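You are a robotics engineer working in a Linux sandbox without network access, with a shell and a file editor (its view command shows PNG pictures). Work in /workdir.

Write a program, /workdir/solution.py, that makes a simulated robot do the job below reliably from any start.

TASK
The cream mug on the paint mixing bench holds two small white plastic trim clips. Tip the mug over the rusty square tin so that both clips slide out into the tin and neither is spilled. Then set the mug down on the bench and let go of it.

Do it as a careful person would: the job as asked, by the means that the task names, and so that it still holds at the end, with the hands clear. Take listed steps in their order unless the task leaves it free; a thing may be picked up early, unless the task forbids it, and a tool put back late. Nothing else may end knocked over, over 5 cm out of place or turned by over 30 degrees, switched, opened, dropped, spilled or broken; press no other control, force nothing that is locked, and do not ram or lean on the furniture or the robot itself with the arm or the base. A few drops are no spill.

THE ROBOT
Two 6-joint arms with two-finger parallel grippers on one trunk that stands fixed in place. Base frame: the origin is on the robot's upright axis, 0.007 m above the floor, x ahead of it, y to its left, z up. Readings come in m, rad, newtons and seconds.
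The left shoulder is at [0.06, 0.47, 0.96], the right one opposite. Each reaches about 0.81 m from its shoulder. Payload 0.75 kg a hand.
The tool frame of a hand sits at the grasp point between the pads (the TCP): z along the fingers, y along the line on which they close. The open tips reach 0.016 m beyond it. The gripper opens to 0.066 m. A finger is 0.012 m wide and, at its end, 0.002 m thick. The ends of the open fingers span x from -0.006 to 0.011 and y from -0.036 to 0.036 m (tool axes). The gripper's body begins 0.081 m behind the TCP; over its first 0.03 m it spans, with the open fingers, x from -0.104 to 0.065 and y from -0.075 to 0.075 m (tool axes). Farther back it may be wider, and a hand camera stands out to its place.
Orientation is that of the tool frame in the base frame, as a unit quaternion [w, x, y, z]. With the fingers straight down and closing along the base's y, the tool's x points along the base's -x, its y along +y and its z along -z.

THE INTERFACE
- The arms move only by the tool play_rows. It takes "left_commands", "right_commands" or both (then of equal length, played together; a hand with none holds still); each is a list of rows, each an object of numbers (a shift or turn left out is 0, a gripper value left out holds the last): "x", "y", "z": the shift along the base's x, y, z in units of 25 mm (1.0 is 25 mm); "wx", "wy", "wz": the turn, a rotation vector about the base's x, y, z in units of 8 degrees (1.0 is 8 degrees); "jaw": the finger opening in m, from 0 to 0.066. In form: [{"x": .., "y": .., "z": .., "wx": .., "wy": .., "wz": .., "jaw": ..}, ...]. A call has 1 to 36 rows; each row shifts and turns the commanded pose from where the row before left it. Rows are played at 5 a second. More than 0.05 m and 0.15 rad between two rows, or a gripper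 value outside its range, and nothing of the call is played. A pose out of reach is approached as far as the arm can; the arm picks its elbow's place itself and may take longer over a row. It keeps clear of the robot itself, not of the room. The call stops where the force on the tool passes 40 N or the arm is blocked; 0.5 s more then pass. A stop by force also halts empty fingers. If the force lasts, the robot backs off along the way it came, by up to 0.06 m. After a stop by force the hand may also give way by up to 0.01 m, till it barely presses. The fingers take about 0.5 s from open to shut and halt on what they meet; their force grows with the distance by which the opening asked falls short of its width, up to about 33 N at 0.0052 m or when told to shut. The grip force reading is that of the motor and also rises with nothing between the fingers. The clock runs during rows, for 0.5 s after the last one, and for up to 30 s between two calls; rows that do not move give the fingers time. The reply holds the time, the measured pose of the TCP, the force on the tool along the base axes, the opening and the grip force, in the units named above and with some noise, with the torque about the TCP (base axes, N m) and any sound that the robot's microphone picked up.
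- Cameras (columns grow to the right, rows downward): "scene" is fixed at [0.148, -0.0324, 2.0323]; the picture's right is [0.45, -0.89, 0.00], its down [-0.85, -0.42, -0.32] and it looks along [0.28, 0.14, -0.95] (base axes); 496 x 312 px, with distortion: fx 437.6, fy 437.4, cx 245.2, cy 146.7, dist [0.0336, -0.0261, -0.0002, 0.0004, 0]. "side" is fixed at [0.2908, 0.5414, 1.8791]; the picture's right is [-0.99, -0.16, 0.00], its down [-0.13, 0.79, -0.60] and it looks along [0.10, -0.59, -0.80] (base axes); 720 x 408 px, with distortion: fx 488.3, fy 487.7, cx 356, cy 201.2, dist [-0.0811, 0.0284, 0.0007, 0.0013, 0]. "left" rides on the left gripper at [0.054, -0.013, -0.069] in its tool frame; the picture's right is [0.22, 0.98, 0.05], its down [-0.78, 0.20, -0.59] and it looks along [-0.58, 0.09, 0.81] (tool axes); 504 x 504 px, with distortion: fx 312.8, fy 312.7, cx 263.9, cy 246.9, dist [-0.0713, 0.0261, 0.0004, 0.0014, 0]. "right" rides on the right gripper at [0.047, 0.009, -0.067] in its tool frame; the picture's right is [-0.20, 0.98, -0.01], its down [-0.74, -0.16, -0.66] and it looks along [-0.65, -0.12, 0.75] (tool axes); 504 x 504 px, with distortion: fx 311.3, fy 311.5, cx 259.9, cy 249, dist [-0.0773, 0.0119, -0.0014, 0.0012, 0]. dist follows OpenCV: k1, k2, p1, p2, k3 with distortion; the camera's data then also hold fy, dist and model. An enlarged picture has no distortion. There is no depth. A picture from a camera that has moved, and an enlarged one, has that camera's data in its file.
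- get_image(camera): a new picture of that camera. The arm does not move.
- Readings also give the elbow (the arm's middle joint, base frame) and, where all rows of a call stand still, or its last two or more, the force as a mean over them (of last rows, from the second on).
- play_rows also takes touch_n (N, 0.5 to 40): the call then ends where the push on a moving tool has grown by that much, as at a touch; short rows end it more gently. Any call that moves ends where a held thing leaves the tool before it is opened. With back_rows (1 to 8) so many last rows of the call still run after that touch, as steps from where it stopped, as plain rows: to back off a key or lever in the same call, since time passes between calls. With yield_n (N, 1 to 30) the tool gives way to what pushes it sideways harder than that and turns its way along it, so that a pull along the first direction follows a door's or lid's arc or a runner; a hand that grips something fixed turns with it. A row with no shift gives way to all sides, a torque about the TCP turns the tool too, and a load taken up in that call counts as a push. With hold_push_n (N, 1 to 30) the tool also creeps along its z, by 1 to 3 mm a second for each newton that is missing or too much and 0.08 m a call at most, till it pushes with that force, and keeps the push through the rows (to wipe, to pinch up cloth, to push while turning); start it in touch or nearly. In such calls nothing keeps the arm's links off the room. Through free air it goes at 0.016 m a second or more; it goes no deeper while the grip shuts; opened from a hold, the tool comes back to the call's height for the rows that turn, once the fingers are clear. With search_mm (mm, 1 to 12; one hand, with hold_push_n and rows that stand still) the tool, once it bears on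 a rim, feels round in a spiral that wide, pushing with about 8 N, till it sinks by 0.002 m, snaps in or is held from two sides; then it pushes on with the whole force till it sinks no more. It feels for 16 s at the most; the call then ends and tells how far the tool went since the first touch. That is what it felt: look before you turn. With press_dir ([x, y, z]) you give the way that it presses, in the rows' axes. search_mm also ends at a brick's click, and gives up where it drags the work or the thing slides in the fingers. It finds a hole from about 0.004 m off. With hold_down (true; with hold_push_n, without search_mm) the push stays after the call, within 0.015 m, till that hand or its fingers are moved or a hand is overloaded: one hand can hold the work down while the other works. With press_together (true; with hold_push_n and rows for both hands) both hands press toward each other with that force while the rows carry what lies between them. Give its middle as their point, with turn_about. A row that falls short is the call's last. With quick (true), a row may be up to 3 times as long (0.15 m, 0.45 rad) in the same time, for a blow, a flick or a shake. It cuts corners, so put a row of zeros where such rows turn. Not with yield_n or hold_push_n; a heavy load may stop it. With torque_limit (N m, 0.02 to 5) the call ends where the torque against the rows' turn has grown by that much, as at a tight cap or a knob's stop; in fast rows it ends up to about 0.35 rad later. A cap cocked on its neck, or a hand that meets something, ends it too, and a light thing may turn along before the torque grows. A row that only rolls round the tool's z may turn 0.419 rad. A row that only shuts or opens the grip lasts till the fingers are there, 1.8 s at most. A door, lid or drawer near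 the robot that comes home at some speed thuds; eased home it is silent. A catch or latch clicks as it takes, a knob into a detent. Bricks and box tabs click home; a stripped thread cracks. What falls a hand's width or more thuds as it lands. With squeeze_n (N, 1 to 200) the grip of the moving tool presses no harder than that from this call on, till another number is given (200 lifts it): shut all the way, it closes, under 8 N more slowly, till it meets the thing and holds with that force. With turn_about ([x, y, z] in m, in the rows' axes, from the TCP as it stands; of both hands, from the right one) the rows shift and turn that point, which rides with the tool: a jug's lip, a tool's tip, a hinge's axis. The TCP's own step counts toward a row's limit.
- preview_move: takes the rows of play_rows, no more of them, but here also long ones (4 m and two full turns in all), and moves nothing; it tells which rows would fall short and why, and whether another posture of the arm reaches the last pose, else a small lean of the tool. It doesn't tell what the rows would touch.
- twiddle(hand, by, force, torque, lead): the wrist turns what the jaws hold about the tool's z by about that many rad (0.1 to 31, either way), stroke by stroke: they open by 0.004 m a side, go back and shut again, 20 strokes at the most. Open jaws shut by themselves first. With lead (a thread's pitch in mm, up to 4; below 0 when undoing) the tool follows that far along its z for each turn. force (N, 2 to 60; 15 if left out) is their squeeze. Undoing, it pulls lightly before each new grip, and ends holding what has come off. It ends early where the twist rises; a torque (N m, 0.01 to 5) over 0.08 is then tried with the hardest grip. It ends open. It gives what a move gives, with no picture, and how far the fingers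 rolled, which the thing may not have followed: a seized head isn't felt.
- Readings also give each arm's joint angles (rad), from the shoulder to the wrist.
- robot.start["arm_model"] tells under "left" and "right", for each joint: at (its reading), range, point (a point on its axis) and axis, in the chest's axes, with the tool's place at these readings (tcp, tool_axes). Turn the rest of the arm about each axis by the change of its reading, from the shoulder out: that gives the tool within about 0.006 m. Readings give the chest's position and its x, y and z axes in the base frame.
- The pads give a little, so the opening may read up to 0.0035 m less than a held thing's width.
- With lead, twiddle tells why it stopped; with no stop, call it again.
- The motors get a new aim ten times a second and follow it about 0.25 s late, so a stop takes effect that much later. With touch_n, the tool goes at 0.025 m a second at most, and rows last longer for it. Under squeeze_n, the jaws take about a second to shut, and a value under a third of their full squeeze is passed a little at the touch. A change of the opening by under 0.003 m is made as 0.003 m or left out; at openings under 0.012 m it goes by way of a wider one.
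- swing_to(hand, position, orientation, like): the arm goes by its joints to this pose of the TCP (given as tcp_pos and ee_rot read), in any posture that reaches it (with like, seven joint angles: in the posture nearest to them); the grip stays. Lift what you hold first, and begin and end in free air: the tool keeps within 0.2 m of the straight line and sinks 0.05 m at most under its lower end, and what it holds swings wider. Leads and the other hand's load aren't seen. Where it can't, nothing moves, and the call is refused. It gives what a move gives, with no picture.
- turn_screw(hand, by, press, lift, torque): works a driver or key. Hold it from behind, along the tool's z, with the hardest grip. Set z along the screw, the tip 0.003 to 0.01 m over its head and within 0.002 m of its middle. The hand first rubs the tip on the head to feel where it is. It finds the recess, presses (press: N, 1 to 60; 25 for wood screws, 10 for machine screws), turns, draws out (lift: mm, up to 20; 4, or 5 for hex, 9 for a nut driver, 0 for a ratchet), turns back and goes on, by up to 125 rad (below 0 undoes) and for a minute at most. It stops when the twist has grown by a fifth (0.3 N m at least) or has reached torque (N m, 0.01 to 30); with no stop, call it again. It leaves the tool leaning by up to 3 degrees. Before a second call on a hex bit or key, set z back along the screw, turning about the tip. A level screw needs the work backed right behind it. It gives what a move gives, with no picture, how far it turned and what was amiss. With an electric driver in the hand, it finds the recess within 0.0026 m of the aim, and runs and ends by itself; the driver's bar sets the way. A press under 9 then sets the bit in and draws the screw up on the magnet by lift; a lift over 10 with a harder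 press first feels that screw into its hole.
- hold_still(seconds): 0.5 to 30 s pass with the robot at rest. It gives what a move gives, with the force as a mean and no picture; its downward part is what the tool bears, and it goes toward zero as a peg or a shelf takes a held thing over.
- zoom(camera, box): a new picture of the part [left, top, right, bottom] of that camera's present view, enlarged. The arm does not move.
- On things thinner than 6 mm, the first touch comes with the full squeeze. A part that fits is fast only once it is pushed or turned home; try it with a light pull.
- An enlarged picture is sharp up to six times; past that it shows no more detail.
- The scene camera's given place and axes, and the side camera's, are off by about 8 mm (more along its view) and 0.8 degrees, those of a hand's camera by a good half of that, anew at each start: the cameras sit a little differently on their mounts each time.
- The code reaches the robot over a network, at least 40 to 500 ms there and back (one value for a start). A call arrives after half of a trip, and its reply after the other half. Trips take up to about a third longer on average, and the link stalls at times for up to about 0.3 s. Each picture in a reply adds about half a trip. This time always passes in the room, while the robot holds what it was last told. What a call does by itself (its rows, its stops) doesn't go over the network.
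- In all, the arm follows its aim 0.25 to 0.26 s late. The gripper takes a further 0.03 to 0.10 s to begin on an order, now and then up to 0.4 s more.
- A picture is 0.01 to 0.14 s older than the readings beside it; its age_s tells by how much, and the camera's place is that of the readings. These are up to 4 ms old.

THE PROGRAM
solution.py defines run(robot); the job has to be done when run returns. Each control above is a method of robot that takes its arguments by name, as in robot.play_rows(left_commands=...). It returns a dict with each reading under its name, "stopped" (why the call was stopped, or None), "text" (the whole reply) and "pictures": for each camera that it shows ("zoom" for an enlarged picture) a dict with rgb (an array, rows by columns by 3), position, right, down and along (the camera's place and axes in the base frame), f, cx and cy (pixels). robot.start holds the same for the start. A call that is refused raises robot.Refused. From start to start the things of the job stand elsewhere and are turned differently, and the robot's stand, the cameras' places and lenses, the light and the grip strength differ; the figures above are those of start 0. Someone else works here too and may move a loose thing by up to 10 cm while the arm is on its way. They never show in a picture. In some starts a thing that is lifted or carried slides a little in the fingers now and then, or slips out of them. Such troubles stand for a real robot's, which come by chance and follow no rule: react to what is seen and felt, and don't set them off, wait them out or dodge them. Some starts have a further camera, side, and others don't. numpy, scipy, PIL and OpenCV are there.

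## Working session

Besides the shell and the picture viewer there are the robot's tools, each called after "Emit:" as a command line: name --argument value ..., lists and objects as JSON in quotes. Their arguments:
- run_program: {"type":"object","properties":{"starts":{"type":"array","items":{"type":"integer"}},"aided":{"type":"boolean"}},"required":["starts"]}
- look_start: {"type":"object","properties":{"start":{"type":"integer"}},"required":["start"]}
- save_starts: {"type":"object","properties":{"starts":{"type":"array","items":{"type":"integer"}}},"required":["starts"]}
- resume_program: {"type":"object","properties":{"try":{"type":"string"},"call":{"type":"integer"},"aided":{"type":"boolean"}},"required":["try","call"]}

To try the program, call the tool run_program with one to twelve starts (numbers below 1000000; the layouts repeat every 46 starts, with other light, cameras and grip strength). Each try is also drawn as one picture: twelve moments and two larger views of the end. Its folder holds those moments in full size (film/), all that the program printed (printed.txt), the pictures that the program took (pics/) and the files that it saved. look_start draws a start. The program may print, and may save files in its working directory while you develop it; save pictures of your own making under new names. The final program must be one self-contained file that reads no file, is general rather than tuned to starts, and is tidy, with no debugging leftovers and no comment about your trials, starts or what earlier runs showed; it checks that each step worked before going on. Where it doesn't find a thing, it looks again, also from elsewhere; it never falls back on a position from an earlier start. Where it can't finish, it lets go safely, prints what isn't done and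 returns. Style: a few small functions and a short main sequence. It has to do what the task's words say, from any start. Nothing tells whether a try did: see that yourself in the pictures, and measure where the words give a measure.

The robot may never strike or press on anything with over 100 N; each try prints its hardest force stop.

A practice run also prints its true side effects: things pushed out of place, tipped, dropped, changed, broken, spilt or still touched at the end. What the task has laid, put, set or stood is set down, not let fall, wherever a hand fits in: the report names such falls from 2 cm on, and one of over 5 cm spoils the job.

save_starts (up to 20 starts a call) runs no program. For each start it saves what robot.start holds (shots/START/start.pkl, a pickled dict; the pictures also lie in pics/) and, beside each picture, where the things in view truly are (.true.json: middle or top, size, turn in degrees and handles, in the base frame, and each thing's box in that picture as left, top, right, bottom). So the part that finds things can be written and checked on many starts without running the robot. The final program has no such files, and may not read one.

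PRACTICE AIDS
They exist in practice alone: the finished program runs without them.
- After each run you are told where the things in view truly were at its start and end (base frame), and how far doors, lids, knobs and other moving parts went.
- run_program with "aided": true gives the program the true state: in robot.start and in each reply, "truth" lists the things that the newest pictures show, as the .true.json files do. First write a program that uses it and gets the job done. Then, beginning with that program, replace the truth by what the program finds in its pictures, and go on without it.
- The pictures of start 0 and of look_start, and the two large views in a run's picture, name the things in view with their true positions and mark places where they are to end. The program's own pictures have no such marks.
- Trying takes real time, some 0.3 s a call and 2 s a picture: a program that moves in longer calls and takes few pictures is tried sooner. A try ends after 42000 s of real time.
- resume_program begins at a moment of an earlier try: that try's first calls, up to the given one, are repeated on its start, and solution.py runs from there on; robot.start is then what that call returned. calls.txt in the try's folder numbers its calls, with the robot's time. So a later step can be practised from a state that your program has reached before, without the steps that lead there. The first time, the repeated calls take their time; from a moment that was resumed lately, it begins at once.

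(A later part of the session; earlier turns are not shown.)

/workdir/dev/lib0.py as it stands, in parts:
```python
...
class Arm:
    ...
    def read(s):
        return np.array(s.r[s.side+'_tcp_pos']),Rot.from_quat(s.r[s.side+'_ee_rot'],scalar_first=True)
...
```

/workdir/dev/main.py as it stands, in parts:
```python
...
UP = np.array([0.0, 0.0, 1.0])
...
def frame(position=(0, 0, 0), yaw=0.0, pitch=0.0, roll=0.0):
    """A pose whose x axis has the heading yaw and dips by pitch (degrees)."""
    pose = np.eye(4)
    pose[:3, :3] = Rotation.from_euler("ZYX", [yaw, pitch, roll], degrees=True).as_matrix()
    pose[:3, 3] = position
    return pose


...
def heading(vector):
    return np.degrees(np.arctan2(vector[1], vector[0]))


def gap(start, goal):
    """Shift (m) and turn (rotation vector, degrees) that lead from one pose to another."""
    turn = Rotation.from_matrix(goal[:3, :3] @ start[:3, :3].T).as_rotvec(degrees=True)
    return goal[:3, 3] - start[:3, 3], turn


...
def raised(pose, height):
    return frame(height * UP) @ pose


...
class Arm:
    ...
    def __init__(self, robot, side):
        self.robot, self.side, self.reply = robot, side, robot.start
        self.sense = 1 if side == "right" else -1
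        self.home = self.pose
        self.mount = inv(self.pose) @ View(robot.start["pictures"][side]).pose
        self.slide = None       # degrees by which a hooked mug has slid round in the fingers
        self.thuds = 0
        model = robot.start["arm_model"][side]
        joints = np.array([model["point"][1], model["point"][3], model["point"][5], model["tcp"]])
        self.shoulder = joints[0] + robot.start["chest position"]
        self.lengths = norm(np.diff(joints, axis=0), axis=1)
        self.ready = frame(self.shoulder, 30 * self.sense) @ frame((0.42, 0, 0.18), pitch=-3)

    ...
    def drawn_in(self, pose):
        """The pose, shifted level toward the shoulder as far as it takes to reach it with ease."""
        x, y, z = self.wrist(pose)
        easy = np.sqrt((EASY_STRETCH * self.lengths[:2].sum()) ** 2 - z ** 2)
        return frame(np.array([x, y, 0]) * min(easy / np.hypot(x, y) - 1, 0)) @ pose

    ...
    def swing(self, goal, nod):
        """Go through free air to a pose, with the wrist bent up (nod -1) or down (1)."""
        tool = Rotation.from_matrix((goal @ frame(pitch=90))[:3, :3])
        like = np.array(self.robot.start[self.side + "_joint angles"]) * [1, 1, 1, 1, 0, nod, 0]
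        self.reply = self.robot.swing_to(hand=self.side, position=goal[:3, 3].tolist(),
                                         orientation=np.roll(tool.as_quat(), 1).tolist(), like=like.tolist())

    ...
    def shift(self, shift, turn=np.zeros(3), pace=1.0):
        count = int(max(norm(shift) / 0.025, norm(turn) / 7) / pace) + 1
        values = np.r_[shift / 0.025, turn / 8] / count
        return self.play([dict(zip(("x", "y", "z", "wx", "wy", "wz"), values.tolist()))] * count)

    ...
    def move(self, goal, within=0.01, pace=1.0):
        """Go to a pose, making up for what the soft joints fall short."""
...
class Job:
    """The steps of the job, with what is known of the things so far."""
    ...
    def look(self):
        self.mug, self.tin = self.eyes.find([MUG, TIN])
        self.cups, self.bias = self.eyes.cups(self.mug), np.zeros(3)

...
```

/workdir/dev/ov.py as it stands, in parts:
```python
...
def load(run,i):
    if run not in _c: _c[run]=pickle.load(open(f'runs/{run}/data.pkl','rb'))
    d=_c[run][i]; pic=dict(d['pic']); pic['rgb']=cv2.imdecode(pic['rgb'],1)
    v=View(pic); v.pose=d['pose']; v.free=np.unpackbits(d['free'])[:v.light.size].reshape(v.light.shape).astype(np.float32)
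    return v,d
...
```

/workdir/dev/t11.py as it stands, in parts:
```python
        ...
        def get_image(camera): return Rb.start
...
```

View /workdir/runs/031_start33/film.png

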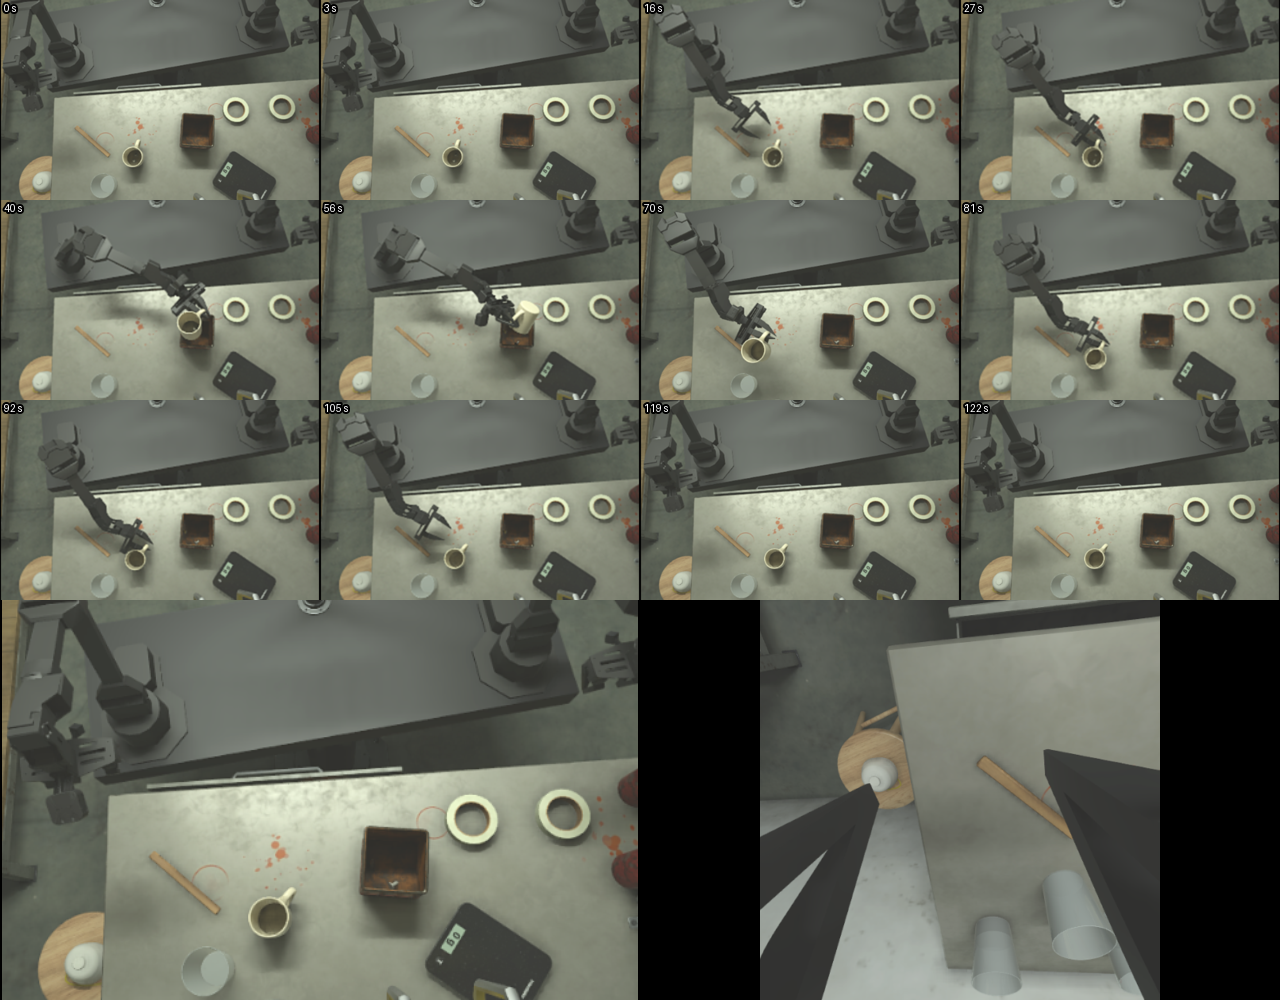

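```bash
cd /workdir && ls runs/031_start33 runs/031_start33/film; ls runs/031_start33/pics | tail -12; tail -8 runs/031_start33/calls.txt; ls dev
```

```text
runs/031_start33:
calls.txt
film
film.png
pics
printed.txt
solution.py

runs/031_start33/film:
00_0s.png
01_3s.png
02_16s.png
03_27s.png
04_40s.png
05_56s.png
06_70s.png
07_81s.png
08_92s.png
09_105s.png
10_119s.png
11_122s.png
060_zoom.json
060_zoom.png
092_scene.json
092_scene.png
093_zoom.json
093_zoom.png
094_zoom.json
094_zoom.png
095_scene.json
095_scene.png
096_side.json
096_side.png
71 112.3 s play_rows
72 116.0 s swing_to
73 118.5 s play_rows
74 118.7 s get_image
75 119.2 s zoom
76 120.3 s zoom
77 121.3 s get_image
78 121.7 s get_image
c1.py
cam.py
dbg.py
exp1.py
exp2.py
exp3.py
exp4.py
exp5.py
exp6.py
exp7.py
f1.py
f2.py
fits.pkl
g.py
h1.py
h2.py
k1.py
k2.py
lib0.py
main.py
main_v1.py
main_v10.py
main_v11.py
main_v2.py
main_v3.py
main_v4_pinch.py
main_v5.py
main_v6.py
main_v7.py
main_v8.py
main_v9.py
mont.py
ov.py
rect.py
show.py
summ.py
t1.py
t10.py
t11.py
t12.py
t13.py
t14.py
t15.py
t16.py
t17.py
t18.py
t19.py
t2.py
t20.py
t21.py
t22.py
t23.py
t24.py
t3.py
t30.py
t31.py
t32.py
t33.py
t34.py
t35.py
t36.py
t37.py
t4.py
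t5.py
t6.py
t7.py
t8.py
t9.py
tile.py
v1.py
vis.py
```

Emit:
run_program --starts '[37,38,39,40,41,42,43,44,45]'

```text
start 37: the program ran to its end; ended at 138 s after 97 calls; force stops 0; side effects: none; picture: runs/032_start37/film.png
truly, at the start (base frame, m): mug middle [0.55, -0.17, 0.929], turned -178.0 degrees; rusty brush tin middle [0.516, 0.044, 0.944], turned 177.0 degrees; trim clip middle [0.555, -0.17, 0.897], turned -88.0 degrees; trim clip middle [0.581, -0.169, 0.897], turned -88.0 degrees; spray gun cup middle [0.388, 0.584, 0.939], turned -66.0 degrees; masking tape roll middle [0.439, 0.452, 0.894], turned -119.0 degrees; stirring stick middle [0.401, -0.347, 0.886], turned -107.0 degrees; masking tape roll middle [0.409, 0.235, 0.894], turned -93.0 degrees; spray gun cup middle [0.574, 0.574, 0.939], turned -130.0 degrees; engine enamel tin middle [0.403, 0.762, 0.931], turned -106.0 degrees; gun washer start button middle [0.629, 0.648, 0.952], slid to -0.0 (shut 0.0, open 0.004)
truly, at the end (base frame, m): mug middle [0.557, -0.138, 0.929], turned 152.0 degrees; rusty brush tin middle [0.516, 0.044, 0.944], turned 177.0 degrees; trim clip middle [0.507, 0.042, 0.89], turned -95.0 degrees; trim clip middle [0.547, 0.045, 0.89], turned 2.0 degrees; spray gun cup middle [0.388, 0.584, 0.939], turned -66.0 degrees; masking tape roll middle [0.439, 0.452, 0.894], turned -119.0 degrees; stirring stick middle [0.401, -0.347, 0.886], turned -107.0 degrees; masking tape roll middle [0.409, 0.235, 0.894], turned -93.0 degrees; spray gun cup middle [0.574, 0.574, 0.939], turned -130.0 degrees; engine enamel tin middle [0.403, 0.762, 0.931], turned -106.0 degrees; gun washer start button middle [0.629, 0.648, 0.952], slid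 to -0.0 (shut 0.0, open 0.004)
truly, parts that move: gun washer start button slides from 0 (shut) to 4 (open) mm: -0 at the start, -0 to -0 on the way, -0 at the end; mixing bench right drawer slides from 0 (shut) to 336 (open) mm: 44.6 at the start, 44.6 to 44.6 on the way, 44.6 at the end; kitchen scale tare button slides from 0 (shut) to 2 (open) mm: -0 at the start, -0 to -0 on the way, -0 at the end
The mug has been emptied over the tin and stands on the bench.

start 38: the program ran to its end; ended at 155 s after 104 calls; force stops 0; side effects: none; picture: runs/032_start38/film.png
truly, at the start (base frame, m): mug middle [0.553, -0.188, 0.936], turned 178.0 degrees; rusty brush tin middle [0.442, 0.043, 0.951], turned 149.0 degrees; trim clip middle [0.558, -0.189, 0.904], turned -92.0 degrees; trim clip middle [0.584, -0.19, 0.904], turned -92.0 degrees; masking tape roll middle [0.38, 0.394, 0.901], turned -97.0 degrees; masking tape roll middle [0.363, 0.564, 0.901], turned -85.0 degrees; stirring stick middle [0.428, -0.354, 0.892], turned -45.0 degrees; spray gun cup middle [0.347, 0.718, 0.946], turned -99.0 degrees; spray gun cup middle [0.486, 0.726, 0.946], turned -100.0 degrees; mixing bench middle drawer middle [0.427, 0.562, 0.749], slid to 0.0498 (shut 0.0, open 0.336); grommet middle [0.324, 0.551, 0.717], turned 100.0 degrees
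truly, at the end (base frame, m): mug middle [0.554, -0.172, 0.936], turned 158.0 degrees; rusty brush tin middle [0.442, 0.043, 0.951], turned 149.0 degrees; trim clip middle [0.427, 0.092, 0.897], turned -47.0 degrees; trim clip middle [0.469, 0.061, 0.899], turned 6.0 degrees; masking tape roll middle [0.363, 0.564, 0.901], turned -85.0 degrees; masking tape roll middle [0.38, 0.394, 0.901], turned -97.0 degrees; stirring stick middle [0.428, -0.354, 0.892], turned -45.0 degrees; spray gun cup middle [0.347, 0.718, 0.946], turned -99.0 degrees; spray gun cup middle [0.486, 0.726, 0.946], turned -100.0 degrees; mixing bench middle drawer middle [0.427, 0.562, 0.749], slid to 0.0498 (shut 0.0, open 0.336); grommet middle [0.324, 0.551, 0.717], turned 100.0 degrees; engine enamel tin middle [0.347, 0.863, 0.937], turned -100.0 degrees
truly, parts that move: mixing bench middle drawer slides from 0 (shut) to 336 (open) mm: 49.8 at the start, 49.8 to 49.8 on the way, 49.8 at the end; mixing bench right drawer slides from 0 (shut) to 336 (open) mm: 0 at the start, 0 to 0 on the way, 0 at the end; kitchen scale tare button slides from 0 (shut) to 2 (open) mm: -0 at the start, -0 to -0 on the way, -0 at the end
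The mug has been emptied over the tin and stands on the bench.

start 39: the program ran to its end; ended at 121 s after 86 calls; force stops 0; side effects: none; picture: runs/032_start39/film.png
truly, at the start (base frame, m): mug middle [0.505, -0.138, 0.935], turned 174.0 degrees; rusty brush tin middle [0.488, 0.01, 0.95], turned -52.0 degrees; masking tape roll middle [0.406, 0.419, 0.9], turned -96.0 degrees; spray gun cup middle [0.433, 0.615, 0.945], turned -149.0 degrees; masking tape roll middle [0.404, 0.254, 0.941], turned -159.0 degrees; stirring stick middle [0.398, -0.27, 0.891], turned -56.0 degrees; spray gun cup middle [0.547, 0.658, 0.945], turned -150.0 degrees; engine enamel tin middle [0.441, 0.778, 0.936], turned -111.0 degrees; mixing cup middle [0.634, -0.314, 0.943], turned -121.0 degrees; gun washer start button middle [0.656, 0.646, 0.957], slid to -0.0 (shut 0.0, open 0.004)
truly, at the end (base frame, m): mug middle [0.517, -0.12, 0.935], turned 140.0 degrees; rusty brush tin middle [0.493, 0.019, 0.95], turned -50.0 degrees; trim clip middle [0.5, 0.086, 0.896], turned -147.0 degrees; masking tape roll middle [0.406, 0.419, 0.9], turned -96.0 degrees; spray gun cup middle [0.433, 0.615, 0.945], turned -149.0 degrees; masking tape roll middle [0.404, 0.254, 0.941], turned -159.0 degrees; stirring stick middle [0.398, -0.27, 0.891], turned -56.0 degrees; spray gun cup middle [0.547, 0.658, 0.945], turned -150.0 degrees; engine enamel tin middle [0.441, 0.778, 0.936], turned -111.0 degrees; mixing cup middle [0.634, -0.314, 0.943], turned -121.0 degrees; gun washer start button middle [0.656, 0.646, 0.957], slid to -0.0 (shut 0.0, open 0.004)
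truly, parts that move: gun washer start button slides from 0 (shut) to 4 (open) mm: -0 at the start, -0 to -0 on the way, -0 at the end; mixing bench right drawer slides from 0 (shut) to 336 (open) mm: 35.5 at the start, 35.5 to 35.5 on the way, 35.5 at the end; kitchen scale tare button slides from 0 (shut) to 2 (open) mm: -0 at the start, -0 to -0 on the way, -0 at the end
The mug has been emptied over the tin and stands on the bench.

start 40: the program ran to its end; ended at 147 s after 86 calls; force stops 0; side effects: none; picture: runs/032_start40/film.png
truly, at the start (base frame, m): mug middle [0.427, -0.044, 0.927], turned -170.0 degrees; rusty brush tin middle [0.38, 0.115, 0.942], turned 94.0 degrees; trim clip middle [0.432, -0.043, 0.895], turned -80.0 degrees; trim clip middle [0.458, -0.038, 0.895], turned -80.0 degrees; spray gun cup middle [0.315, 0.595, 0.937], turned -105.0 degrees; masking tape roll middle [0.315, 0.441, 0.892], turned -91.0 degrees; spray gun cup middle [0.455, 0.588, 0.937], turned -106.0 degrees; masking tape roll middle [0.342, 0.269, 0.892], turned -96.0 degrees; engine enamel tin middle [0.331, 0.739, 0.928], turned -106.0 degrees; gun washer start button middle [0.556, 0.624, 0.949], slid to -0.0 (shut 0.0, open 0.004); mixing cup middle [0.57, -0.358, 0.934], turned -93.0 degrees; stirring stick middle [0.367, -0.184, 0.883], turned -40.0 degrees; kitchen scale tare button middle [0.567, 0.259, 0.898], slid to -0.0 (shut 0.0, open 0.002); mixing bench middle drawer middle [0.429, 0.429, 0.74], slid to 0.0 (shut 0.0, open 0.336)
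truly, at the end (base frame, m): mug middle [0.444, -0.043, 0.927], turned 157.0 degrees; rusty brush tin middle [0.38, 0.115, 0.942], turned 94.0 degrees; trim clip middle [0.427, 0.127, 0.888], turned -42.0 degrees; trim clip middle [0.345, 0.14, 0.888], turned 140.0 degrees; spray gun cup middle [0.315, 0.595, 0.937], turned -105.0 degrees; masking tape roll middle [0.315, 0.441, 0.892], turned -91.0 degrees; spray gun cup middle [0.455, 0.588, 0.937], turned -106.0 degrees; masking tape roll middle [0.342, 0.269, 0.892], turned -96.0 degrees; engine enamel tin middle [0.331, 0.739, 0.928], turned -106.0 degrees; gun washer start button middle [0.556, 0.624, 0.949], slid to -0.0 (shut 0.0, open 0.004); mixing cup middle [0.57, -0.358, 0.934], turned -93.0 degrees; stirring stick middle [0.367, -0.184, 0.883], turned -40.0 degrees; kitchen scale tare button middle [0.567, 0.259, 0.898], slid to -0.0 (shut 0.0, open 0.002); mixing bench middle drawer middle [0.429, 0.429, 0.74], slid to 0.0 (shut 0.0, open 0.336)
truly, parts that move: gun washer start button slides from 0 (shut) to 4 (open) mm: -0 at the start, -0 to -0 on the way, -0 at the end; kitchen scale tare button slides from 0 (shut) to 2 (open) mm: -0 at the start, -0 to -0 on the way, -0 at the end; mixing bench middle drawer slides from 0 (shut) to 336 (open) mm: 0 at the start, 0 to 0 on the way, 0 at the end; mixing bench right drawer slides from 0 (shut) to 336 (open) mm: 0 at the start, 0 to 0 on the way, 0 at the end
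The mug has been emptied over the tin and stands on the bench.

start 41: the program ran to its end; ended at 118 s after 89 calls; force stops 0; side effects: none; picture: runs/032_start41/film.png
truly, at the start (base frame, m): mug middle [0.52, -0.103, 0.923], turned -158.0 degrees; rusty brush tin middle [0.491, 0.052, 0.938], turned 102.0 degrees; masking tape roll middle [0.371, 0.435, 0.888], turned -98.0 degrees; masking tape roll middle [0.358, 0.605, 0.888], turned -86.0 degrees; spray gun cup middle [0.345, 0.759, 0.933], turned -100.0 degrees; stirring stick middle [0.503, -0.29, 0.88], turned -58.0 degrees; spray gun cup middle [0.484, 0.764, 0.933], turned -101.0 degrees
truly, at the end (base frame, m): mug middle [0.526, -0.117, 0.923], turned 167.0 degrees; rusty brush tin middle [0.491, 0.052, 0.938], turned 102.0 degrees; trim clip middle [0.483, 0.095, 0.884], turned 147.0 degrees; masking tape roll middle [0.371, 0.435, 0.888], turned -98.0 degrees; masking tape roll middle [0.358, 0.605, 0.888], turned -86.0 degrees; spray gun cup middle [0.345, 0.759, 0.933], turned -100.0 degrees; stirring stick middle [0.503, -0.29, 0.88], turned -58.0 degrees; spray gun cup middle [0.484, 0.764, 0.933], turned -101.0 degrees
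truly, parts that move: mixing bench right drawer slides from 0 (shut) to 336 (open) mm: 0 at the start, 0 to 0 on the way, 0 at the end; kitchen scale tare button slides from 0 (shut) to 2 (open) mm: -0 at the start, -0 to -0 on the way, -0 at the end
The mug has been emptied over the tin and stands on the bench.

start 42: the program ran to its end; ended at 216 s after 135 calls; force stops 0; side effects: none; picture: runs/032_start42/film.png
truly, at the start (base frame, m): mug middle [0.533, -0.011, 0.93], turned 170.0 degrees; rusty brush tin middle [0.559, 0.129, 0.945], turned 97.0 degrees; masking tape roll middle [0.43, 0.503, 0.936], turned -81.0 degrees; masking tape roll middle [0.422, 0.361, 0.936], turned 37.0 degrees; spray gun cup middle [0.436, 0.657, 0.94], turned -107.0 degrees; spray gun cup middle [0.575, 0.644, 0.94], turned -108.0 degrees; engine enamel tin middle [0.458, 0.8, 0.932], turned -109.0 degrees; stirring stick middle [0.441, -0.148, 0.887], turned -53.0 degrees; mixing cup middle [0.65, -0.306, 0.938], turned -95.0 degrees
truly, at the end (base frame, m): mug middle [0.444, -0.031, 0.93], turned -153.0 degrees; rusty brush tin middle [0.559, 0.129, 0.945], turned 97.0 degrees; masking tape roll middle [0.43, 0.503, 0.936], turned -81.0 degrees; masking tape roll middle [0.422, 0.361, 0.936], turned 37.0 degrees; spray gun cup middle [0.436, 0.657, 0.94], turned -107.0 degrees; spray gun cup middle [0.575, 0.644, 0.94], turned -108.0 degrees; engine enamel tin middle [0.458, 0.8, 0.932], turned -109.0 degrees; stirring stick middle [0.441, -0.148, 0.887], turned -53.0 degrees; mixing cup middle [0.65, -0.306, 0.938], turned -95.0 degrees
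truly, parts that move: mixing bench right drawer slides from 0 (shut) to 336 (open) mm: 0 at the start, 0 to 0 on the way, 0 at the end; kitchen scale tare button slides from 0 (shut) to 2 (open) mm: -0 at the start, -0 to -0 on the way, -0 at the end
The mug has been emptied over the tin and stands on the bench.

start 43: the program ran to its end; ended at 125 s after 80 calls; force stops 0; side effects: none; picture: runs/032_start43/film.png
truly, at the start (base frame, m): 
truly, at the end (base frame, m): 
The mug has been emptied over the tin and stands on the bench.

start 44: the program ran to its end; ended at 203 s after 141 calls; force stops 0; side effects: none; picture: runs/032_start44/film.png
truly, at the start (base frame, m): mug middle [0.505, -0.237, 0.925], turned -159.0 degrees; rusty brush tin middle [0.496, -0.033, 0.94], turned 4.0 degrees; trim clip middle [0.51, -0.235, 0.893], turned -69.0 degrees; trim clip middle [0.534, -0.226, 0.893], turned -69.0 degrees; masking tape roll middle [0.303, 0.519, 0.931], turned 109.0 degrees; masking tape roll middle [0.324, 0.349, 0.931], turned 175.0 degrees; spray gun cup middle [0.283, 0.672, 0.935], turned -97.0 degrees; stirring stick middle [0.466, -0.442, 0.882], turned -59.0 degrees; spray gun cup middle [0.422, 0.683, 0.935], turned -99.0 degrees; engine enamel tin middle [0.281, 0.817, 0.927], turned -99.0 degrees; mixing bench middle drawer middle [0.417, 0.522, 0.738], slid to 0.0 (shut 0.0, open 0.336)
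truly, at the end (base frame, m): mug middle [0.497, -0.246, 0.925], turned 175.0 degrees; rusty brush tin middle [0.496, -0.033, 0.94], turned 4.0 degrees; trim clip middle [0.446, -0.053, 0.886], turned 42.0 degrees; trim clip middle [0.459, -0.011, 0.886], turned -15.0 degrees; masking tape roll middle [0.303, 0.519, 0.931], turned 109.0 degrees; masking tape roll middle [0.324, 0.349, 0.931], turned 175.0 degrees; spray gun cup middle [0.283, 0.672, 0.935], turned -97.0 degrees; stirring stick middle [0.466, -0.442, 0.882], turned -59.0 degrees; spray gun cup middle [0.422, 0.683, 0.935], turned -99.0 degrees; engine enamel tin middle [0.281, 0.817, 0.927], turned -99.0 degrees; mixing bench middle drawer middle [0.417, 0.522, 0.738], slid to 0.0 (shut 0.0, open 0.336)
truly, parts that move: mixing bench middle drawer slides from 0 (shut) to 336 (open) mm: 0 at the start, 0 to 0 on the way, 0 at the end; mixing bench right drawer slides from 0 (shut) to 336 (open) mm: 0 at the start, 0 to 0 on the way, 0 at the end; kitchen scale tare button slides from 0 (shut) to 2 (open) mm: -0 at the start, -0 to -0 on the way, -0 at the end; gun washer start button slides from 0 (shut) to 4 (open) mm: -0 at the start, -0 to -0 on the way, -0 at the end
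The mug has been emptied over the tin and stands on the bench.

start 45: the program ran to its end; ended at 227 s after 152 calls; force stops 0; side effects: none; picture: runs/032_start45/film.png
truly, at the start (base frame, m): mug middle [0.551, -0.098, 0.924], turned 168.0 degrees; rusty brush tin middle [0.534, 0.1, 0.939], turned -48.0 degrees; trim clip middle [0.555, -0.099, 0.893], turned -102.0 degrees; trim clip middle [0.581, -0.104, 0.893], turned -102.0 degrees; masking tape roll middle [0.401, 0.548, 0.889], turned -92.0 degrees; masking tape roll middle [0.398, 0.377, 0.889], turned -103.0 degrees; spray gun cup middle [0.403, 0.702, 0.934], turned -105.0 degrees; stirring stick middle [0.506, -0.268, 0.881], turned -43.0 degrees; spray gun cup middle [0.542, 0.694, 0.934], turned -107.0 degrees; mixing cup middle [0.61, -0.251, 0.932], turned -106.0 degrees
truly, at the end (base frame, m): mug middle [0.469, -0.074, 0.924], turned -137.0 degrees; rusty brush tin middle [0.534, 0.1, 0.939], turned -48.0 degrees; trim clip middle [0.483, 0.115, 0.886], turned 137.0 degrees; trim clip middle [0.515, 0.091, 0.886], turned 58.0 degrees; masking tape roll middle [0.401, 0.548, 0.889], turned -92.0 degrees; masking tape roll middle [0.398, 0.377, 0.889], turned -103.0 degrees; spray gun cup middle [0.403, 0.702, 0.934], turned -105.0 degrees; stirring stick middle [0.506, -0.268, 0.881], turned -43.0 degrees; spray gun cup middle [0.542, 0.694, 0.934], turned -107.0 degrees; mixing cup middle [0.61, -0.251, 0.932], turned -106.0 degrees
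truly, parts that move: mixing bench right drawer slides from 0 (shut) to 336 (open) mm: 0 at the start, 0 to 0 on the way, 0 at the end; kitchen scale tare button slides from 0 (shut) to 2 (open) mm: -0 at the start, -0 to -0 on the way, -0 at the end
The mug has been emptied over the tin and stands on the bench.
```

```bash
cd /workdir && cat > dev/inspect_tail.py <<'E'


def run(robot):
    start = dict(robot.start)
    print("keys", sorted(k for k in start if k in ("arm_model", "chest position", "truth")), list(start.get("pictures", {})))
    pictures = {}
    for camera in ("scene", "side", "left", "right"):
        try:
            reply = robot.get_image(camera=camera)
            pictures[camera] = reply["pictures"][camera]
        except robot.Refused:
            pass
    start.update(robot.hold_still(seconds=0.5))
    start["pictures"] = pictures
    if "arm_model" not in start:
        import pickle
        start["arm_model"] = ARM_MODEL
    robot.start = start
    job = Job(robot)
    job.look()
    arm = min(job.arms.values(), key=lambda arm: norm(arm.shoulder - job.tin[:3, 3]))
    yaw = heading(job.tin[:3, 3] - arm.shoulder)
    hand = frame((0, 0, 0), yaw, 55)
    camera = hand @ arm.mount
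    hand[:3, 3] = job.tin[:3, 3] + 0.33 * UP - camera[:3, 3]
    arm.move(hand, 0.015)
    reply = robot.get_image(camera=arm.side)
    cv2.imwrite("inside.png", np.asarray(reply["pictures"][arm.side]["rgb"], np.uint8)[..., ::-1])
    for thing in reply.get("truth", []):
        if any(word in str(thing) for word in ("clip", "rusty", "mug")):
            print({k: v for k, v in thing.items() if k in ("name", "middle", "turn")})
E
python3 - <<'E'
import pickle,glob,numpy as np
s=pickle.load(open(sorted(glob.glob('/workdir/shots/*/start.pkl'))[0],'rb'))
m={k:{a:np.asarray(b).tolist() for a,b in v.items()} for k,v in s['arm_model'].items() if k in('left','right')}
open('/workdir/dev/inspect_tail.py','a').write('\n\nARM_MODEL = '+repr(m)+'\n')
E
cat dev/main.py dev/inspect_tail.py > solution.py
for r in 031_start33 031_start36 032_start39 032_start41 032_start42 032_start43; do echo $r $(tail -1 runs/$r/calls.txt); done; grep -n "truth" dev/dbg.py | head
```

```text
031_start33 78 121.7 s get_image
031_start36 90 143.4 s get_image
032_start39 86 120.9 s get_image
032_start41 89 118.4 s get_image
032_start42 135 215.8 s get_image
032_start43 80 125.2 s get_image
9:def _thing(r, n): return next((t for t in r.get('truth', []) if t['name'] == n), None)
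```

Emit:
resume_program --try "031_start33" --call 78 --aided true

```text
start 33: the program crashed; ended at 141 s after 21 calls; force stops 0; side effects: none; picture: runs/033_start33/film.png
truly, at the start (base frame, m): 
truly, at the end (base frame, m): 
keys ['arm_model', 'chest position', 'truth'] ['side']
Traceback (most recent call last):
  File "solution.py", line 997, in run
    arm.move(hand, 0.015)
    ~~~~~~~~^^^^^^^^^^^^^
  File "solution.py", line 510, in move
    raise Trouble(f"the {self.side} hand did not get to its goal")
<run_path>.Trouble: the left hand did not get to its goal
```

```bash
cd /workdir && python3 - <<'E'
p='dev/inspect_tail.py'
s=open(p).read()
a=s.index('    arm = min(job.arms'); b=s.index('\n\nARM_MODEL')
s=s[:a]+'''    arm = min(job.arms.values(), key=lambda arm: norm(arm.shoulder - job.tin[:3, 3]))
    yaw = heading(job.tin[:3, 3] - arm.shoulder)
    hand = frame((0, 0, 0), yaw, 55)
    camera = hand @ arm.mount
    hand[:3, 3] = job.tin[:3, 3] + 0.36 * UP - camera[:3, 3]
    try:
        arm.swing(hand, 1)
        arm.move(hand, 0.015)
    except (Trouble, robot.Refused) as trouble:
        print(trouble, np.round(gap(arm.pose, hand), 3).tolist(), job.tin[:3, 3].round(3), hand[:3, 3].round(3))
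    reply = robot.get_image(camera=arm.side)
    cv2.imwrite("inside.png", np.asarray(reply["pictures"][arm.side]["rgb"], np.uint8)[..., ::-1])
    for thing in reply.get("truth", []):
        if any(word in thing["name"] for word in ("clip", "rusty", "mug")):
            print({k: v for k, v in thing.items() if k in ("name", "middle", "turn")})
'''+s[b:]
open(p,'w').write(s)
E
cat dev/main.py dev/inspect_tail.py > solution.py
```

```text
(no output)
```

Emit:
resume_program --try "031_start33" --call 78 --aided true

```text
start 33: the program ran to its end; ended at 128 s after 12 calls; force stops 0; side effects: none; picture: runs/034_start33/film.png
truly, at the start (base frame, m): 
truly, at the end (base frame, m): 
keys ['arm_model', 'chest position', 'truth'] ['side']
it found no way there; nothing moved [[0.288, -0.467, 0.057], [-13.08, -33.817, -41.001]] [0.521 0.047 0.884] [0.588 0.003 1.214]
```

```bash
cd /workdir && sed -i 's/yaw, 55)/yaw, 42)/; s/+ 0.36 \* UP - camera/+ 0.28 * UP - 0.02 * unit((job.tin[:3, 3] - arm.shoulder) * [1, 1, 0]) - camera/; s/        arm.swing(hand, 1)/        arm.move(raised(arm.drawn_in(raised(hand, 0.05)), 0), 0.02)/' dev/inspect_tail.py && cat dev/main.py dev/inspect_tail.py > solution.py
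```

```text
(no output)
```

Emit:
resume_program --try "031_start33" --call 78 --aided true

```text
start 33: the program ran to its end; ended at 136 s after 15 calls; force stops 0; side effects: none; picture: runs/035_start33/film.png
truly, at the start (base frame, m): 
truly, at the end (base frame, m): 
keys ['arm_model', 'chest position', 'truth'] ['side']
the left hand did not get to its goal [[0.027, -0.022, -0.007], [-0.01, 0.179, 0.309]] [0.521 0.047 0.884] [0.577 0.014 1.153]
```

View /workdir/runs/035_start33/inside.png

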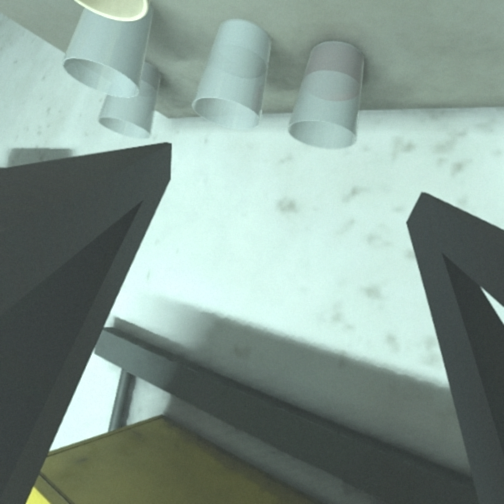

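```bash
cd /workdir && python3 - <<'E'
p='dev/inspect_tail.py'
s=open(p).read()
s=s.replace('yaw, 42)','yaw, 32, 168)')
s=s.replace('''        arm.move(raised(arm.drawn_in(raised(hand, 0.05)), 0), 0.02)''','''        for roll in 0, 84, 168:
            arm.move(frame(arm.drawn_in(raised(hand, 0.05))[:3, 3], yaw, 32, roll), 0.03)''')
open(p,'w').write(s)
E
cat dev/main.py dev/inspect_tail.py > solution.py
```

```text
(no output)
```

Emit:
resume_program --try "031_start33" --call 78 --aided true

```text
start 33: the program ran to its end; ended at 141 s after 15 calls; force stops 0; side effects: none; picture: runs/036_start33/film.png
truly, at the start (base frame, m): 
truly, at the end (base frame, m): 
keys ['arm_model', 'chest position', 'truth'] ['side']
```

View /workdir/runs/036_start33/inside.png

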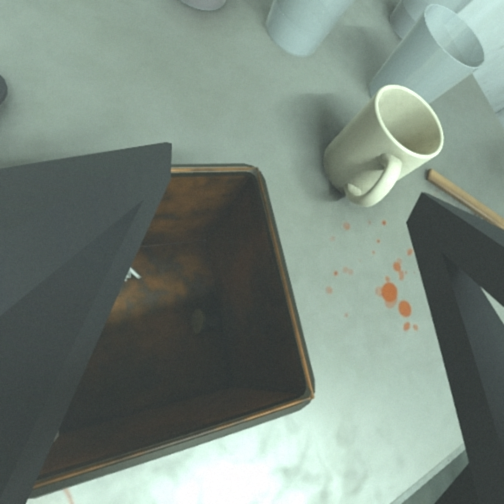

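```bash
cd /workdir && python3 - <<'E'
p='dev/inspect_tail.py'
s=open(p).read()
a=s.index('    reply = robot.get_image(camera=arm.side)\n    cv2'); b=s.index('\n\nARM_MODEL')
s=s[:a]+'''    shots = []
    for step in (0, 0.025, 0), (0, 0.025, 0), (-0.04, -0.02, 0):
        arm.shift(frame(yaw=yaw)[:3, :3] @ step)
        reply = robot.get_image(camera=arm.side)
        shots.append(np.asarray(reply["pictures"][arm.side]["rgb"], np.uint8)[..., ::-1])
        print([(thing["name"], thing["middle"]) for thing in reply.get("truth", []) if "clip" in thing["name"]])
    cv2.imwrite("inside.png", np.hstack(shots))
'''+s[b:]
s=s.replace('''    print("keys", sorted(k for k in start if k in ("arm_model", "chest position", "truth")), list(start.get("pictures", {})))\n''','')
open(p,'w').write(s)
E
cat dev/main.py dev/inspect_tail.py > solution.py
```

```text
(no output)
```

Emit:
resume_program --try "031_start33" --call 78 --aided true

```text
start 33: the program ran to its end; ended at 144 s after 20 calls; force stops 0; side effects: none; picture: runs/037_start33/film.png
truly, at the start (base frame, m): 
truly, at the end (base frame, m): 
[]
[]
[]
```

Emit:
resume_program --try "032_start43" --call 80 --aided true

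```text
start 43: the program ran to its end; ended at 148 s after 20 calls; force stops 0; side effects: none; picture: runs/038_start43/film.png
truly, at the start (base frame, m): 
truly, at the end (base frame, m): 
[]
[]
[]
```

Emit:
resume_program --try "031_start36" --call 90 --aided true

```text
start 36: the program crashed; ended at 165 s after 16 calls; force stops 0; side effects: none; picture: runs/039_start36/film.png
truly, at the start (base frame, m): mug middle [0.524, -0.182, 0.92], turned -173.0 degrees; rusty brush tin middle [0.484, 0.055, 0.935], turned -158.0 degrees; masking tape roll middle [0.325, 0.392, 0.926], turned -5.0 degrees; masking tape roll middle [0.302, 0.561, 0.885], turned -83.0 degrees; stirring stick middle [0.433, -0.393, 0.876], turned -70.0 degrees; spray gun cup middle [0.28, 0.714, 0.93], turned -97.0 degrees; spray gun cup middle [0.418, 0.727, 0.93], turned -98.0 degrees; gun washer start button middle [0.514, 0.776, 0.942], slid to -0.0 (shut 0.0, open 0.004)
truly, at the end (base frame, m): mug middle [0.527, -0.157, 0.92], turned 156.0 degrees; rusty brush tin middle [0.484, 0.055, 0.935], turned -158.0 degrees; trim clip middle [0.507, 0.119, 0.881], turned 151.0 degrees; trim clip middle [0.441, 0.07, 0.881], turned 50.0 degrees; cup of red base coat middle [0.759, 0.087, 0.928], turned -100.0 degrees; stirring stick middle [0.433, -0.393, 0.876], turned -70.0 degrees; mixing bench right drawer middle [0.476, -0.055, 0.733], slid to 0.0 (shut 0.0, open 0.336); mixing cup middle [0.665, -0.244, 0.928], turned -31.0 degrees; cup of thinner middle [0.822, -0.091, 0.928], turned -39.0 degrees; masking tape roll middle [0.325, 0.392, 0.926], turned -5.0 degrees
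truly, parts that move: gun washer start button slides from 0 (shut) to 4 (open) mm: -0 at the start, -0 to -0 on the way, -0 at the end; mixing bench right drawer slides from 0 (shut) to 336 (open) mm: 0 at the start, 0 to 0 on the way, 0 at the end; kitchen scale tare button slides from 0 (shut) to 2 (open) mm: -0 at the start, -0 to -0 on the way, -0 at the end
Traceback (most recent call last):
  File "solution.py", line 1007, in run
    print([(thing["name"], thing["middle"]) for thing in reply.get("truth", []) if "clip" in thing["name"]])
                           ~~~~~^^^^^^^^^^
KeyError: 'middle'
```

Emit:
resume_program --try "032_start39" --call 86 --aided true

```text
start 39: the program crashed; ended at 140 s after 16 calls; force stops 0; side effects: none; picture: runs/040_start39/film.png
truly, at the start (base frame, m): mug middle [0.505, -0.138, 0.935], turned 174.0 degrees; rusty brush tin middle [0.488, 0.01, 0.95], turned -52.0 degrees; masking tape roll middle [0.406, 0.419, 0.9], turned -96.0 degrees; spray gun cup middle [0.433, 0.615, 0.945], turned -149.0 degrees; masking tape roll middle [0.404, 0.254, 0.941], turned -159.0 degrees; stirring stick middle [0.398, -0.27, 0.891], turned -56.0 degrees; spray gun cup middle [0.547, 0.658, 0.945], turned -150.0 degrees; engine enamel tin middle [0.441, 0.778, 0.936], turned -111.0 degrees; mixing cup middle [0.634, -0.314, 0.943], turned -121.0 degrees; gun washer start button middle [0.656, 0.646, 0.957], slid to -0.0 (shut 0.0, open 0.004)
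truly, at the end (base frame, m): mug middle [0.517, -0.12, 0.935], turned 140.0 degrees; rusty brush tin middle [0.493, 0.019, 0.95], turned -50.0 degrees; trim clip middle [0.5, 0.086, 0.896], turned -147.0 degrees; trim clip middle [0.535, 0.022, 0.896], turned 99.0 degrees; masking tape roll middle [0.404, 0.254, 0.941], turned -159.0 degrees; masking tape roll middle [0.406, 0.419, 0.9], turned -96.0 degrees; spray gun cup middle [0.433, 0.615, 0.945], turned -149.0 degrees; cup of red base coat middle [0.73, -0.048, 0.943], turned -110.0 degrees; kitchen scale tare button middle [0.743, 0.091, 0.907], slid to -0.0 (shut 0.0, open 0.002); stirring stick middle [0.398, -0.27, 0.891], turned -56.0 degrees; spray gun cup middle [0.547, 0.658, 0.945], turned -150.0 degrees; mixing bench right drawer middle [0.404, -0.153, 0.748], slid to 0.0355 (shut 0.0, open 0.336); kitchen scale middle [0.775, 0.188, 0.896], turned -51.0 degrees; engine enamel tin middle [0.441, 0.778, 0.936], turned -111.0 degrees; gun washer start button middle [0.656, 0.646, 0.957], slid to -0.0 (shut 0.0, open 0.004)
truly, parts that move: gun washer start button slides from 0 (shut) to 4 (open) mm: -0 at the start, -0 to -0 on the way, -0 at the end; mixing bench right drawer slides from 0 (shut) to 336 (open) mm: 35.5 at the start, 35.5 to 35.5 on the way, 35.5 at the end; kitchen scale tare button slides from 0 (shut) to 2 (open) mm: -0 at the start, -0 to -0 on the way, -0 at the end
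Traceback (most recent call last):
  File "solution.py", line 1007, in run
    print([(thing["name"], thing["middle"]) for thing in reply.get("truth", []) if "clip" in thing["name"]])
                           ~~~~~^^^^^^^^^^
KeyError: 'middle'
```

Emit:
resume_program --try "032_start41" --call 89 --aided true

```text
start 41: the program crashed; ended at 135 s after 16 calls; force stops 0; side effects: none; picture: runs/041_start41/film.png
truly, at the start (base frame, m): mug middle [0.52, -0.103, 0.923], turned -158.0 degrees; rusty brush tin middle [0.491, 0.052, 0.938], turned 102.0 degrees; masking tape roll middle [0.371, 0.435, 0.888], turned -98.0 degrees; masking tape roll middle [0.358, 0.605, 0.888], turned -86.0 degrees; spray gun cup middle [0.345, 0.759, 0.933], turned -100.0 degrees; stirring stick middle [0.503, -0.29, 0.88], turned -58.0 degrees; spray gun cup middle [0.484, 0.764, 0.933], turned -101.0 degrees
truly, at the end (base frame, m): mug middle [0.526, -0.117, 0.923], turned 167.0 degrees; rusty brush tin middle [0.491, 0.052, 0.938], turned 102.0 degrees; trim clip middle [0.483, 0.095, 0.884], turned 147.0 degrees; trim clip middle [0.525, 0.025, 0.884], turned 145.0 degrees; mixing cup middle [0.645, -0.116, 0.931], turned -112.0 degrees; mixing bench right drawer middle [0.495, -0.02, 0.736], slid to 0.0 (shut 0.0, open 0.336); cup of thinner middle [0.822, -0.014, 0.931], turned -57.0 degrees; stirring stick middle [0.503, -0.29, 0.88], turned -58.0 degrees; kitchen scale tare button middle [0.681, 0.356, 0.895], slid to -0.0 (shut 0.0, open 0.002); cup of red base coat middle [0.853, 0.138, 0.931], turned -141.0 degrees; masking tape roll middle [0.371, 0.435, 0.888], turned -98.0 degrees
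truly, parts that move: mixing bench right drawer slides from 0 (shut) to 336 (open) mm: 0 at the start, 0 to 0 on the way, 0 at the end; kitchen scale tare button slides from 0 (shut) to 2 (open) mm: -0 at the start, -0 to -0 on the way, -0 at the end
Traceback (most recent call last):
  File "solution.py", line 1007, in run
    print([(thing["name"], thing["middle"]) for thing in reply.get("truth", []) if "clip" in thing["name"]])
                           ~~~~~^^^^^^^^^^
KeyError: 'middle'
```

Emit:
resume_program --try "032_start42" --call 135 --aided true

```text
start 42: the program crashed; ended at 237 s after 16 calls; force stops 0; side effects: none; picture: runs/042_start42/film.png
truly, at the start (base frame, m): mug middle [0.533, -0.011, 0.93], turned 170.0 degrees; rusty brush tin middle [0.559, 0.129, 0.945], turned 97.0 degrees; masking tape roll middle [0.43, 0.503, 0.936], turned -81.0 degrees; masking tape roll middle [0.422, 0.361, 0.936], turned 37.0 degrees; spray gun cup middle [0.436, 0.657, 0.94], turned -107.0 degrees; spray gun cup middle [0.575, 0.644, 0.94], turned -108.0 degrees; engine enamel tin middle [0.458, 0.8, 0.932], turned -109.0 degrees; stirring stick middle [0.441, -0.148, 0.887], turned -53.0 degrees; mixing cup middle [0.65, -0.306, 0.938], turned -95.0 degrees
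truly, at the end (base frame, m): mug middle [0.444, -0.031, 0.93], turned -153.0 degrees; rusty brush tin middle [0.559, 0.129, 0.945], turned 97.0 degrees; trim clip middle [0.523, 0.14, 0.891], turned -92.0 degrees; kitchen scale tare button middle [0.741, 0.156, 0.902], slid to -0.0 (shut 0.0, open 0.002); kitchen scale middle [0.785, 0.248, 0.892], turned -58.0 degrees; stirring stick middle [0.441, -0.148, 0.887], turned -53.0 degrees; masking tape roll middle [0.422, 0.361, 0.936], turned 37.0 degrees; cup of red base coat middle [0.899, -0.049, 0.938], turned -53.0 degrees; cup of thinner middle [0.82, -0.2, 0.938], turned -95.0 degrees; mixing bench right drawer middle [0.489, -0.135, 0.743], slid to 0.0 (shut 0.0, open 0.336); mixing cup middle [0.65, -0.306, 0.938], turned -95.0 degrees
truly, parts that move: mixing bench right drawer slides from 0 (shut) to 336 (open) mm: 0 at the start, 0 to 0 on the way, 0 at the end; kitchen scale tare button slides from 0 (shut) to 2 (open) mm: -0 at the start, -0 to -0 on the way, -0 at the end
Traceback (most recent call last):
  File "solution.py", line 1007, in run
    print([(thing["name"], thing["middle"]) for thing in reply.get("truth", []) if "clip" in thing["name"]])
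                           ~~~~~^^^^^^^^^^
KeyError: 'middle'
```

```bash
cd /workdir && cp dev/main.py solution.py && ls runs/*/inside.png
```

```text
runs/034_start33/inside.png
runs/035_start33/inside.png
runs/036_start33/inside.png
runs/037_start33/inside.png
runs/038_start43/inside.png
```

```bash
cd /workdir && sed -i 's/print(\[(thing\["name"\], thing\["middle"\]) for/print([str(thing)[:110] for/' dev/inspect_tail.py && cat dev/main.py dev/inspect_tail.py > solution.py
```

```text
(no output)
```

Emit:
resume_program --try "032_start42" --call 135 --aided true

```text
start 42: the program ran to its end; ended at 240 s after 20 calls; force stops 0; side effects: none; picture: runs/043_start42/film.png
truly, at the start (base frame, m): mug middle [0.533, -0.011, 0.93], turned 170.0 degrees; rusty brush tin middle [0.559, 0.129, 0.945], turned 97.0 degrees; masking tape roll middle [0.43, 0.503, 0.936], turned -81.0 degrees; masking tape roll middle [0.422, 0.361, 0.936], turned 37.0 degrees; spray gun cup middle [0.436, 0.657, 0.94], turned -107.0 degrees; spray gun cup middle [0.575, 0.644, 0.94], turned -108.0 degrees; engine enamel tin middle [0.458, 0.8, 0.932], turned -109.0 degrees; stirring stick middle [0.441, -0.148, 0.887], turned -53.0 degrees; mixing cup middle [0.65, -0.306, 0.938], turned -95.0 degrees
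truly, at the end (base frame, m): mug middle [0.444, -0.031, 0.93], turned -153.0 degrees; rusty brush tin middle [0.559, 0.129, 0.945], turned 97.0 degrees; trim clip middle [0.523, 0.14, 0.891], turned -92.0 degrees; kitchen scale tare button middle [0.741, 0.156, 0.902], slid to -0.0 (shut 0.0, open 0.002); masking tape roll middle [0.422, 0.361, 0.936], turned 37.0 degrees; kitchen scale middle [0.785, 0.248, 0.892], turned -58.0 degrees; stirring stick middle [0.441, -0.148, 0.887], turned -53.0 degrees; cup of red base coat middle [0.899, -0.049, 0.938], turned -53.0 degrees; masking tape roll middle [0.43, 0.503, 0.936], turned -81.0 degrees; mixing bench right drawer middle [0.489, -0.135, 0.743], slid to 0.0 (shut 0.0, open 0.336); cup of thinner middle [0.82, -0.2, 0.938], turned -95.0 degrees; mixing cup middle [0.65, -0.306, 0.938], turned -95.0 degrees
truly, parts that move: kitchen scale tare button slides from 0 (shut) to 2 (open) mm: -0 at the start, -0 to -0 on the way, -0 at the end; mixing bench right drawer slides from 0 (shut) to 336 (open) mm: 0 at the start, 0 to 0 on the way, 0 at the end
["{'name': 'trim clip', 'centre': [0.523, 0.14, 0.891], 'size': [0.017, 0.017, 0.017], 'yaw': -92.0, 'tilt': 106"]
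["{'name': 'trim clip', 'centre': [0.592, 0.172, 0.891], 'size': [0.017, 0.017, 0.017], 'yaw': 32.0, 'tilt': 106", "{'name': 'trim clip', 'centre': [0.523, 0.14, 0.891], 'size': [0.017, 0.017, 0.017], 'yaw': -92.0, 'tilt': 106"]
["{'name': 'trim clip', 'centre': [0.523, 0.14, 0.891], 'size': [0.017, 0.017, 0.017], 'yaw': -92.0, 'tilt': 106"]
```

```bash
cd /workdir && cp dev/main.py solution.py && python3 -c "
import cv2,numpy as np
cv2.imwrite('view/inside_all.png',np.vstack([cv2.imread(f'runs/{r}/inside.png') for r in ('037_start33','038_start43','043_start42')]))"
```

```text
(no output)
```

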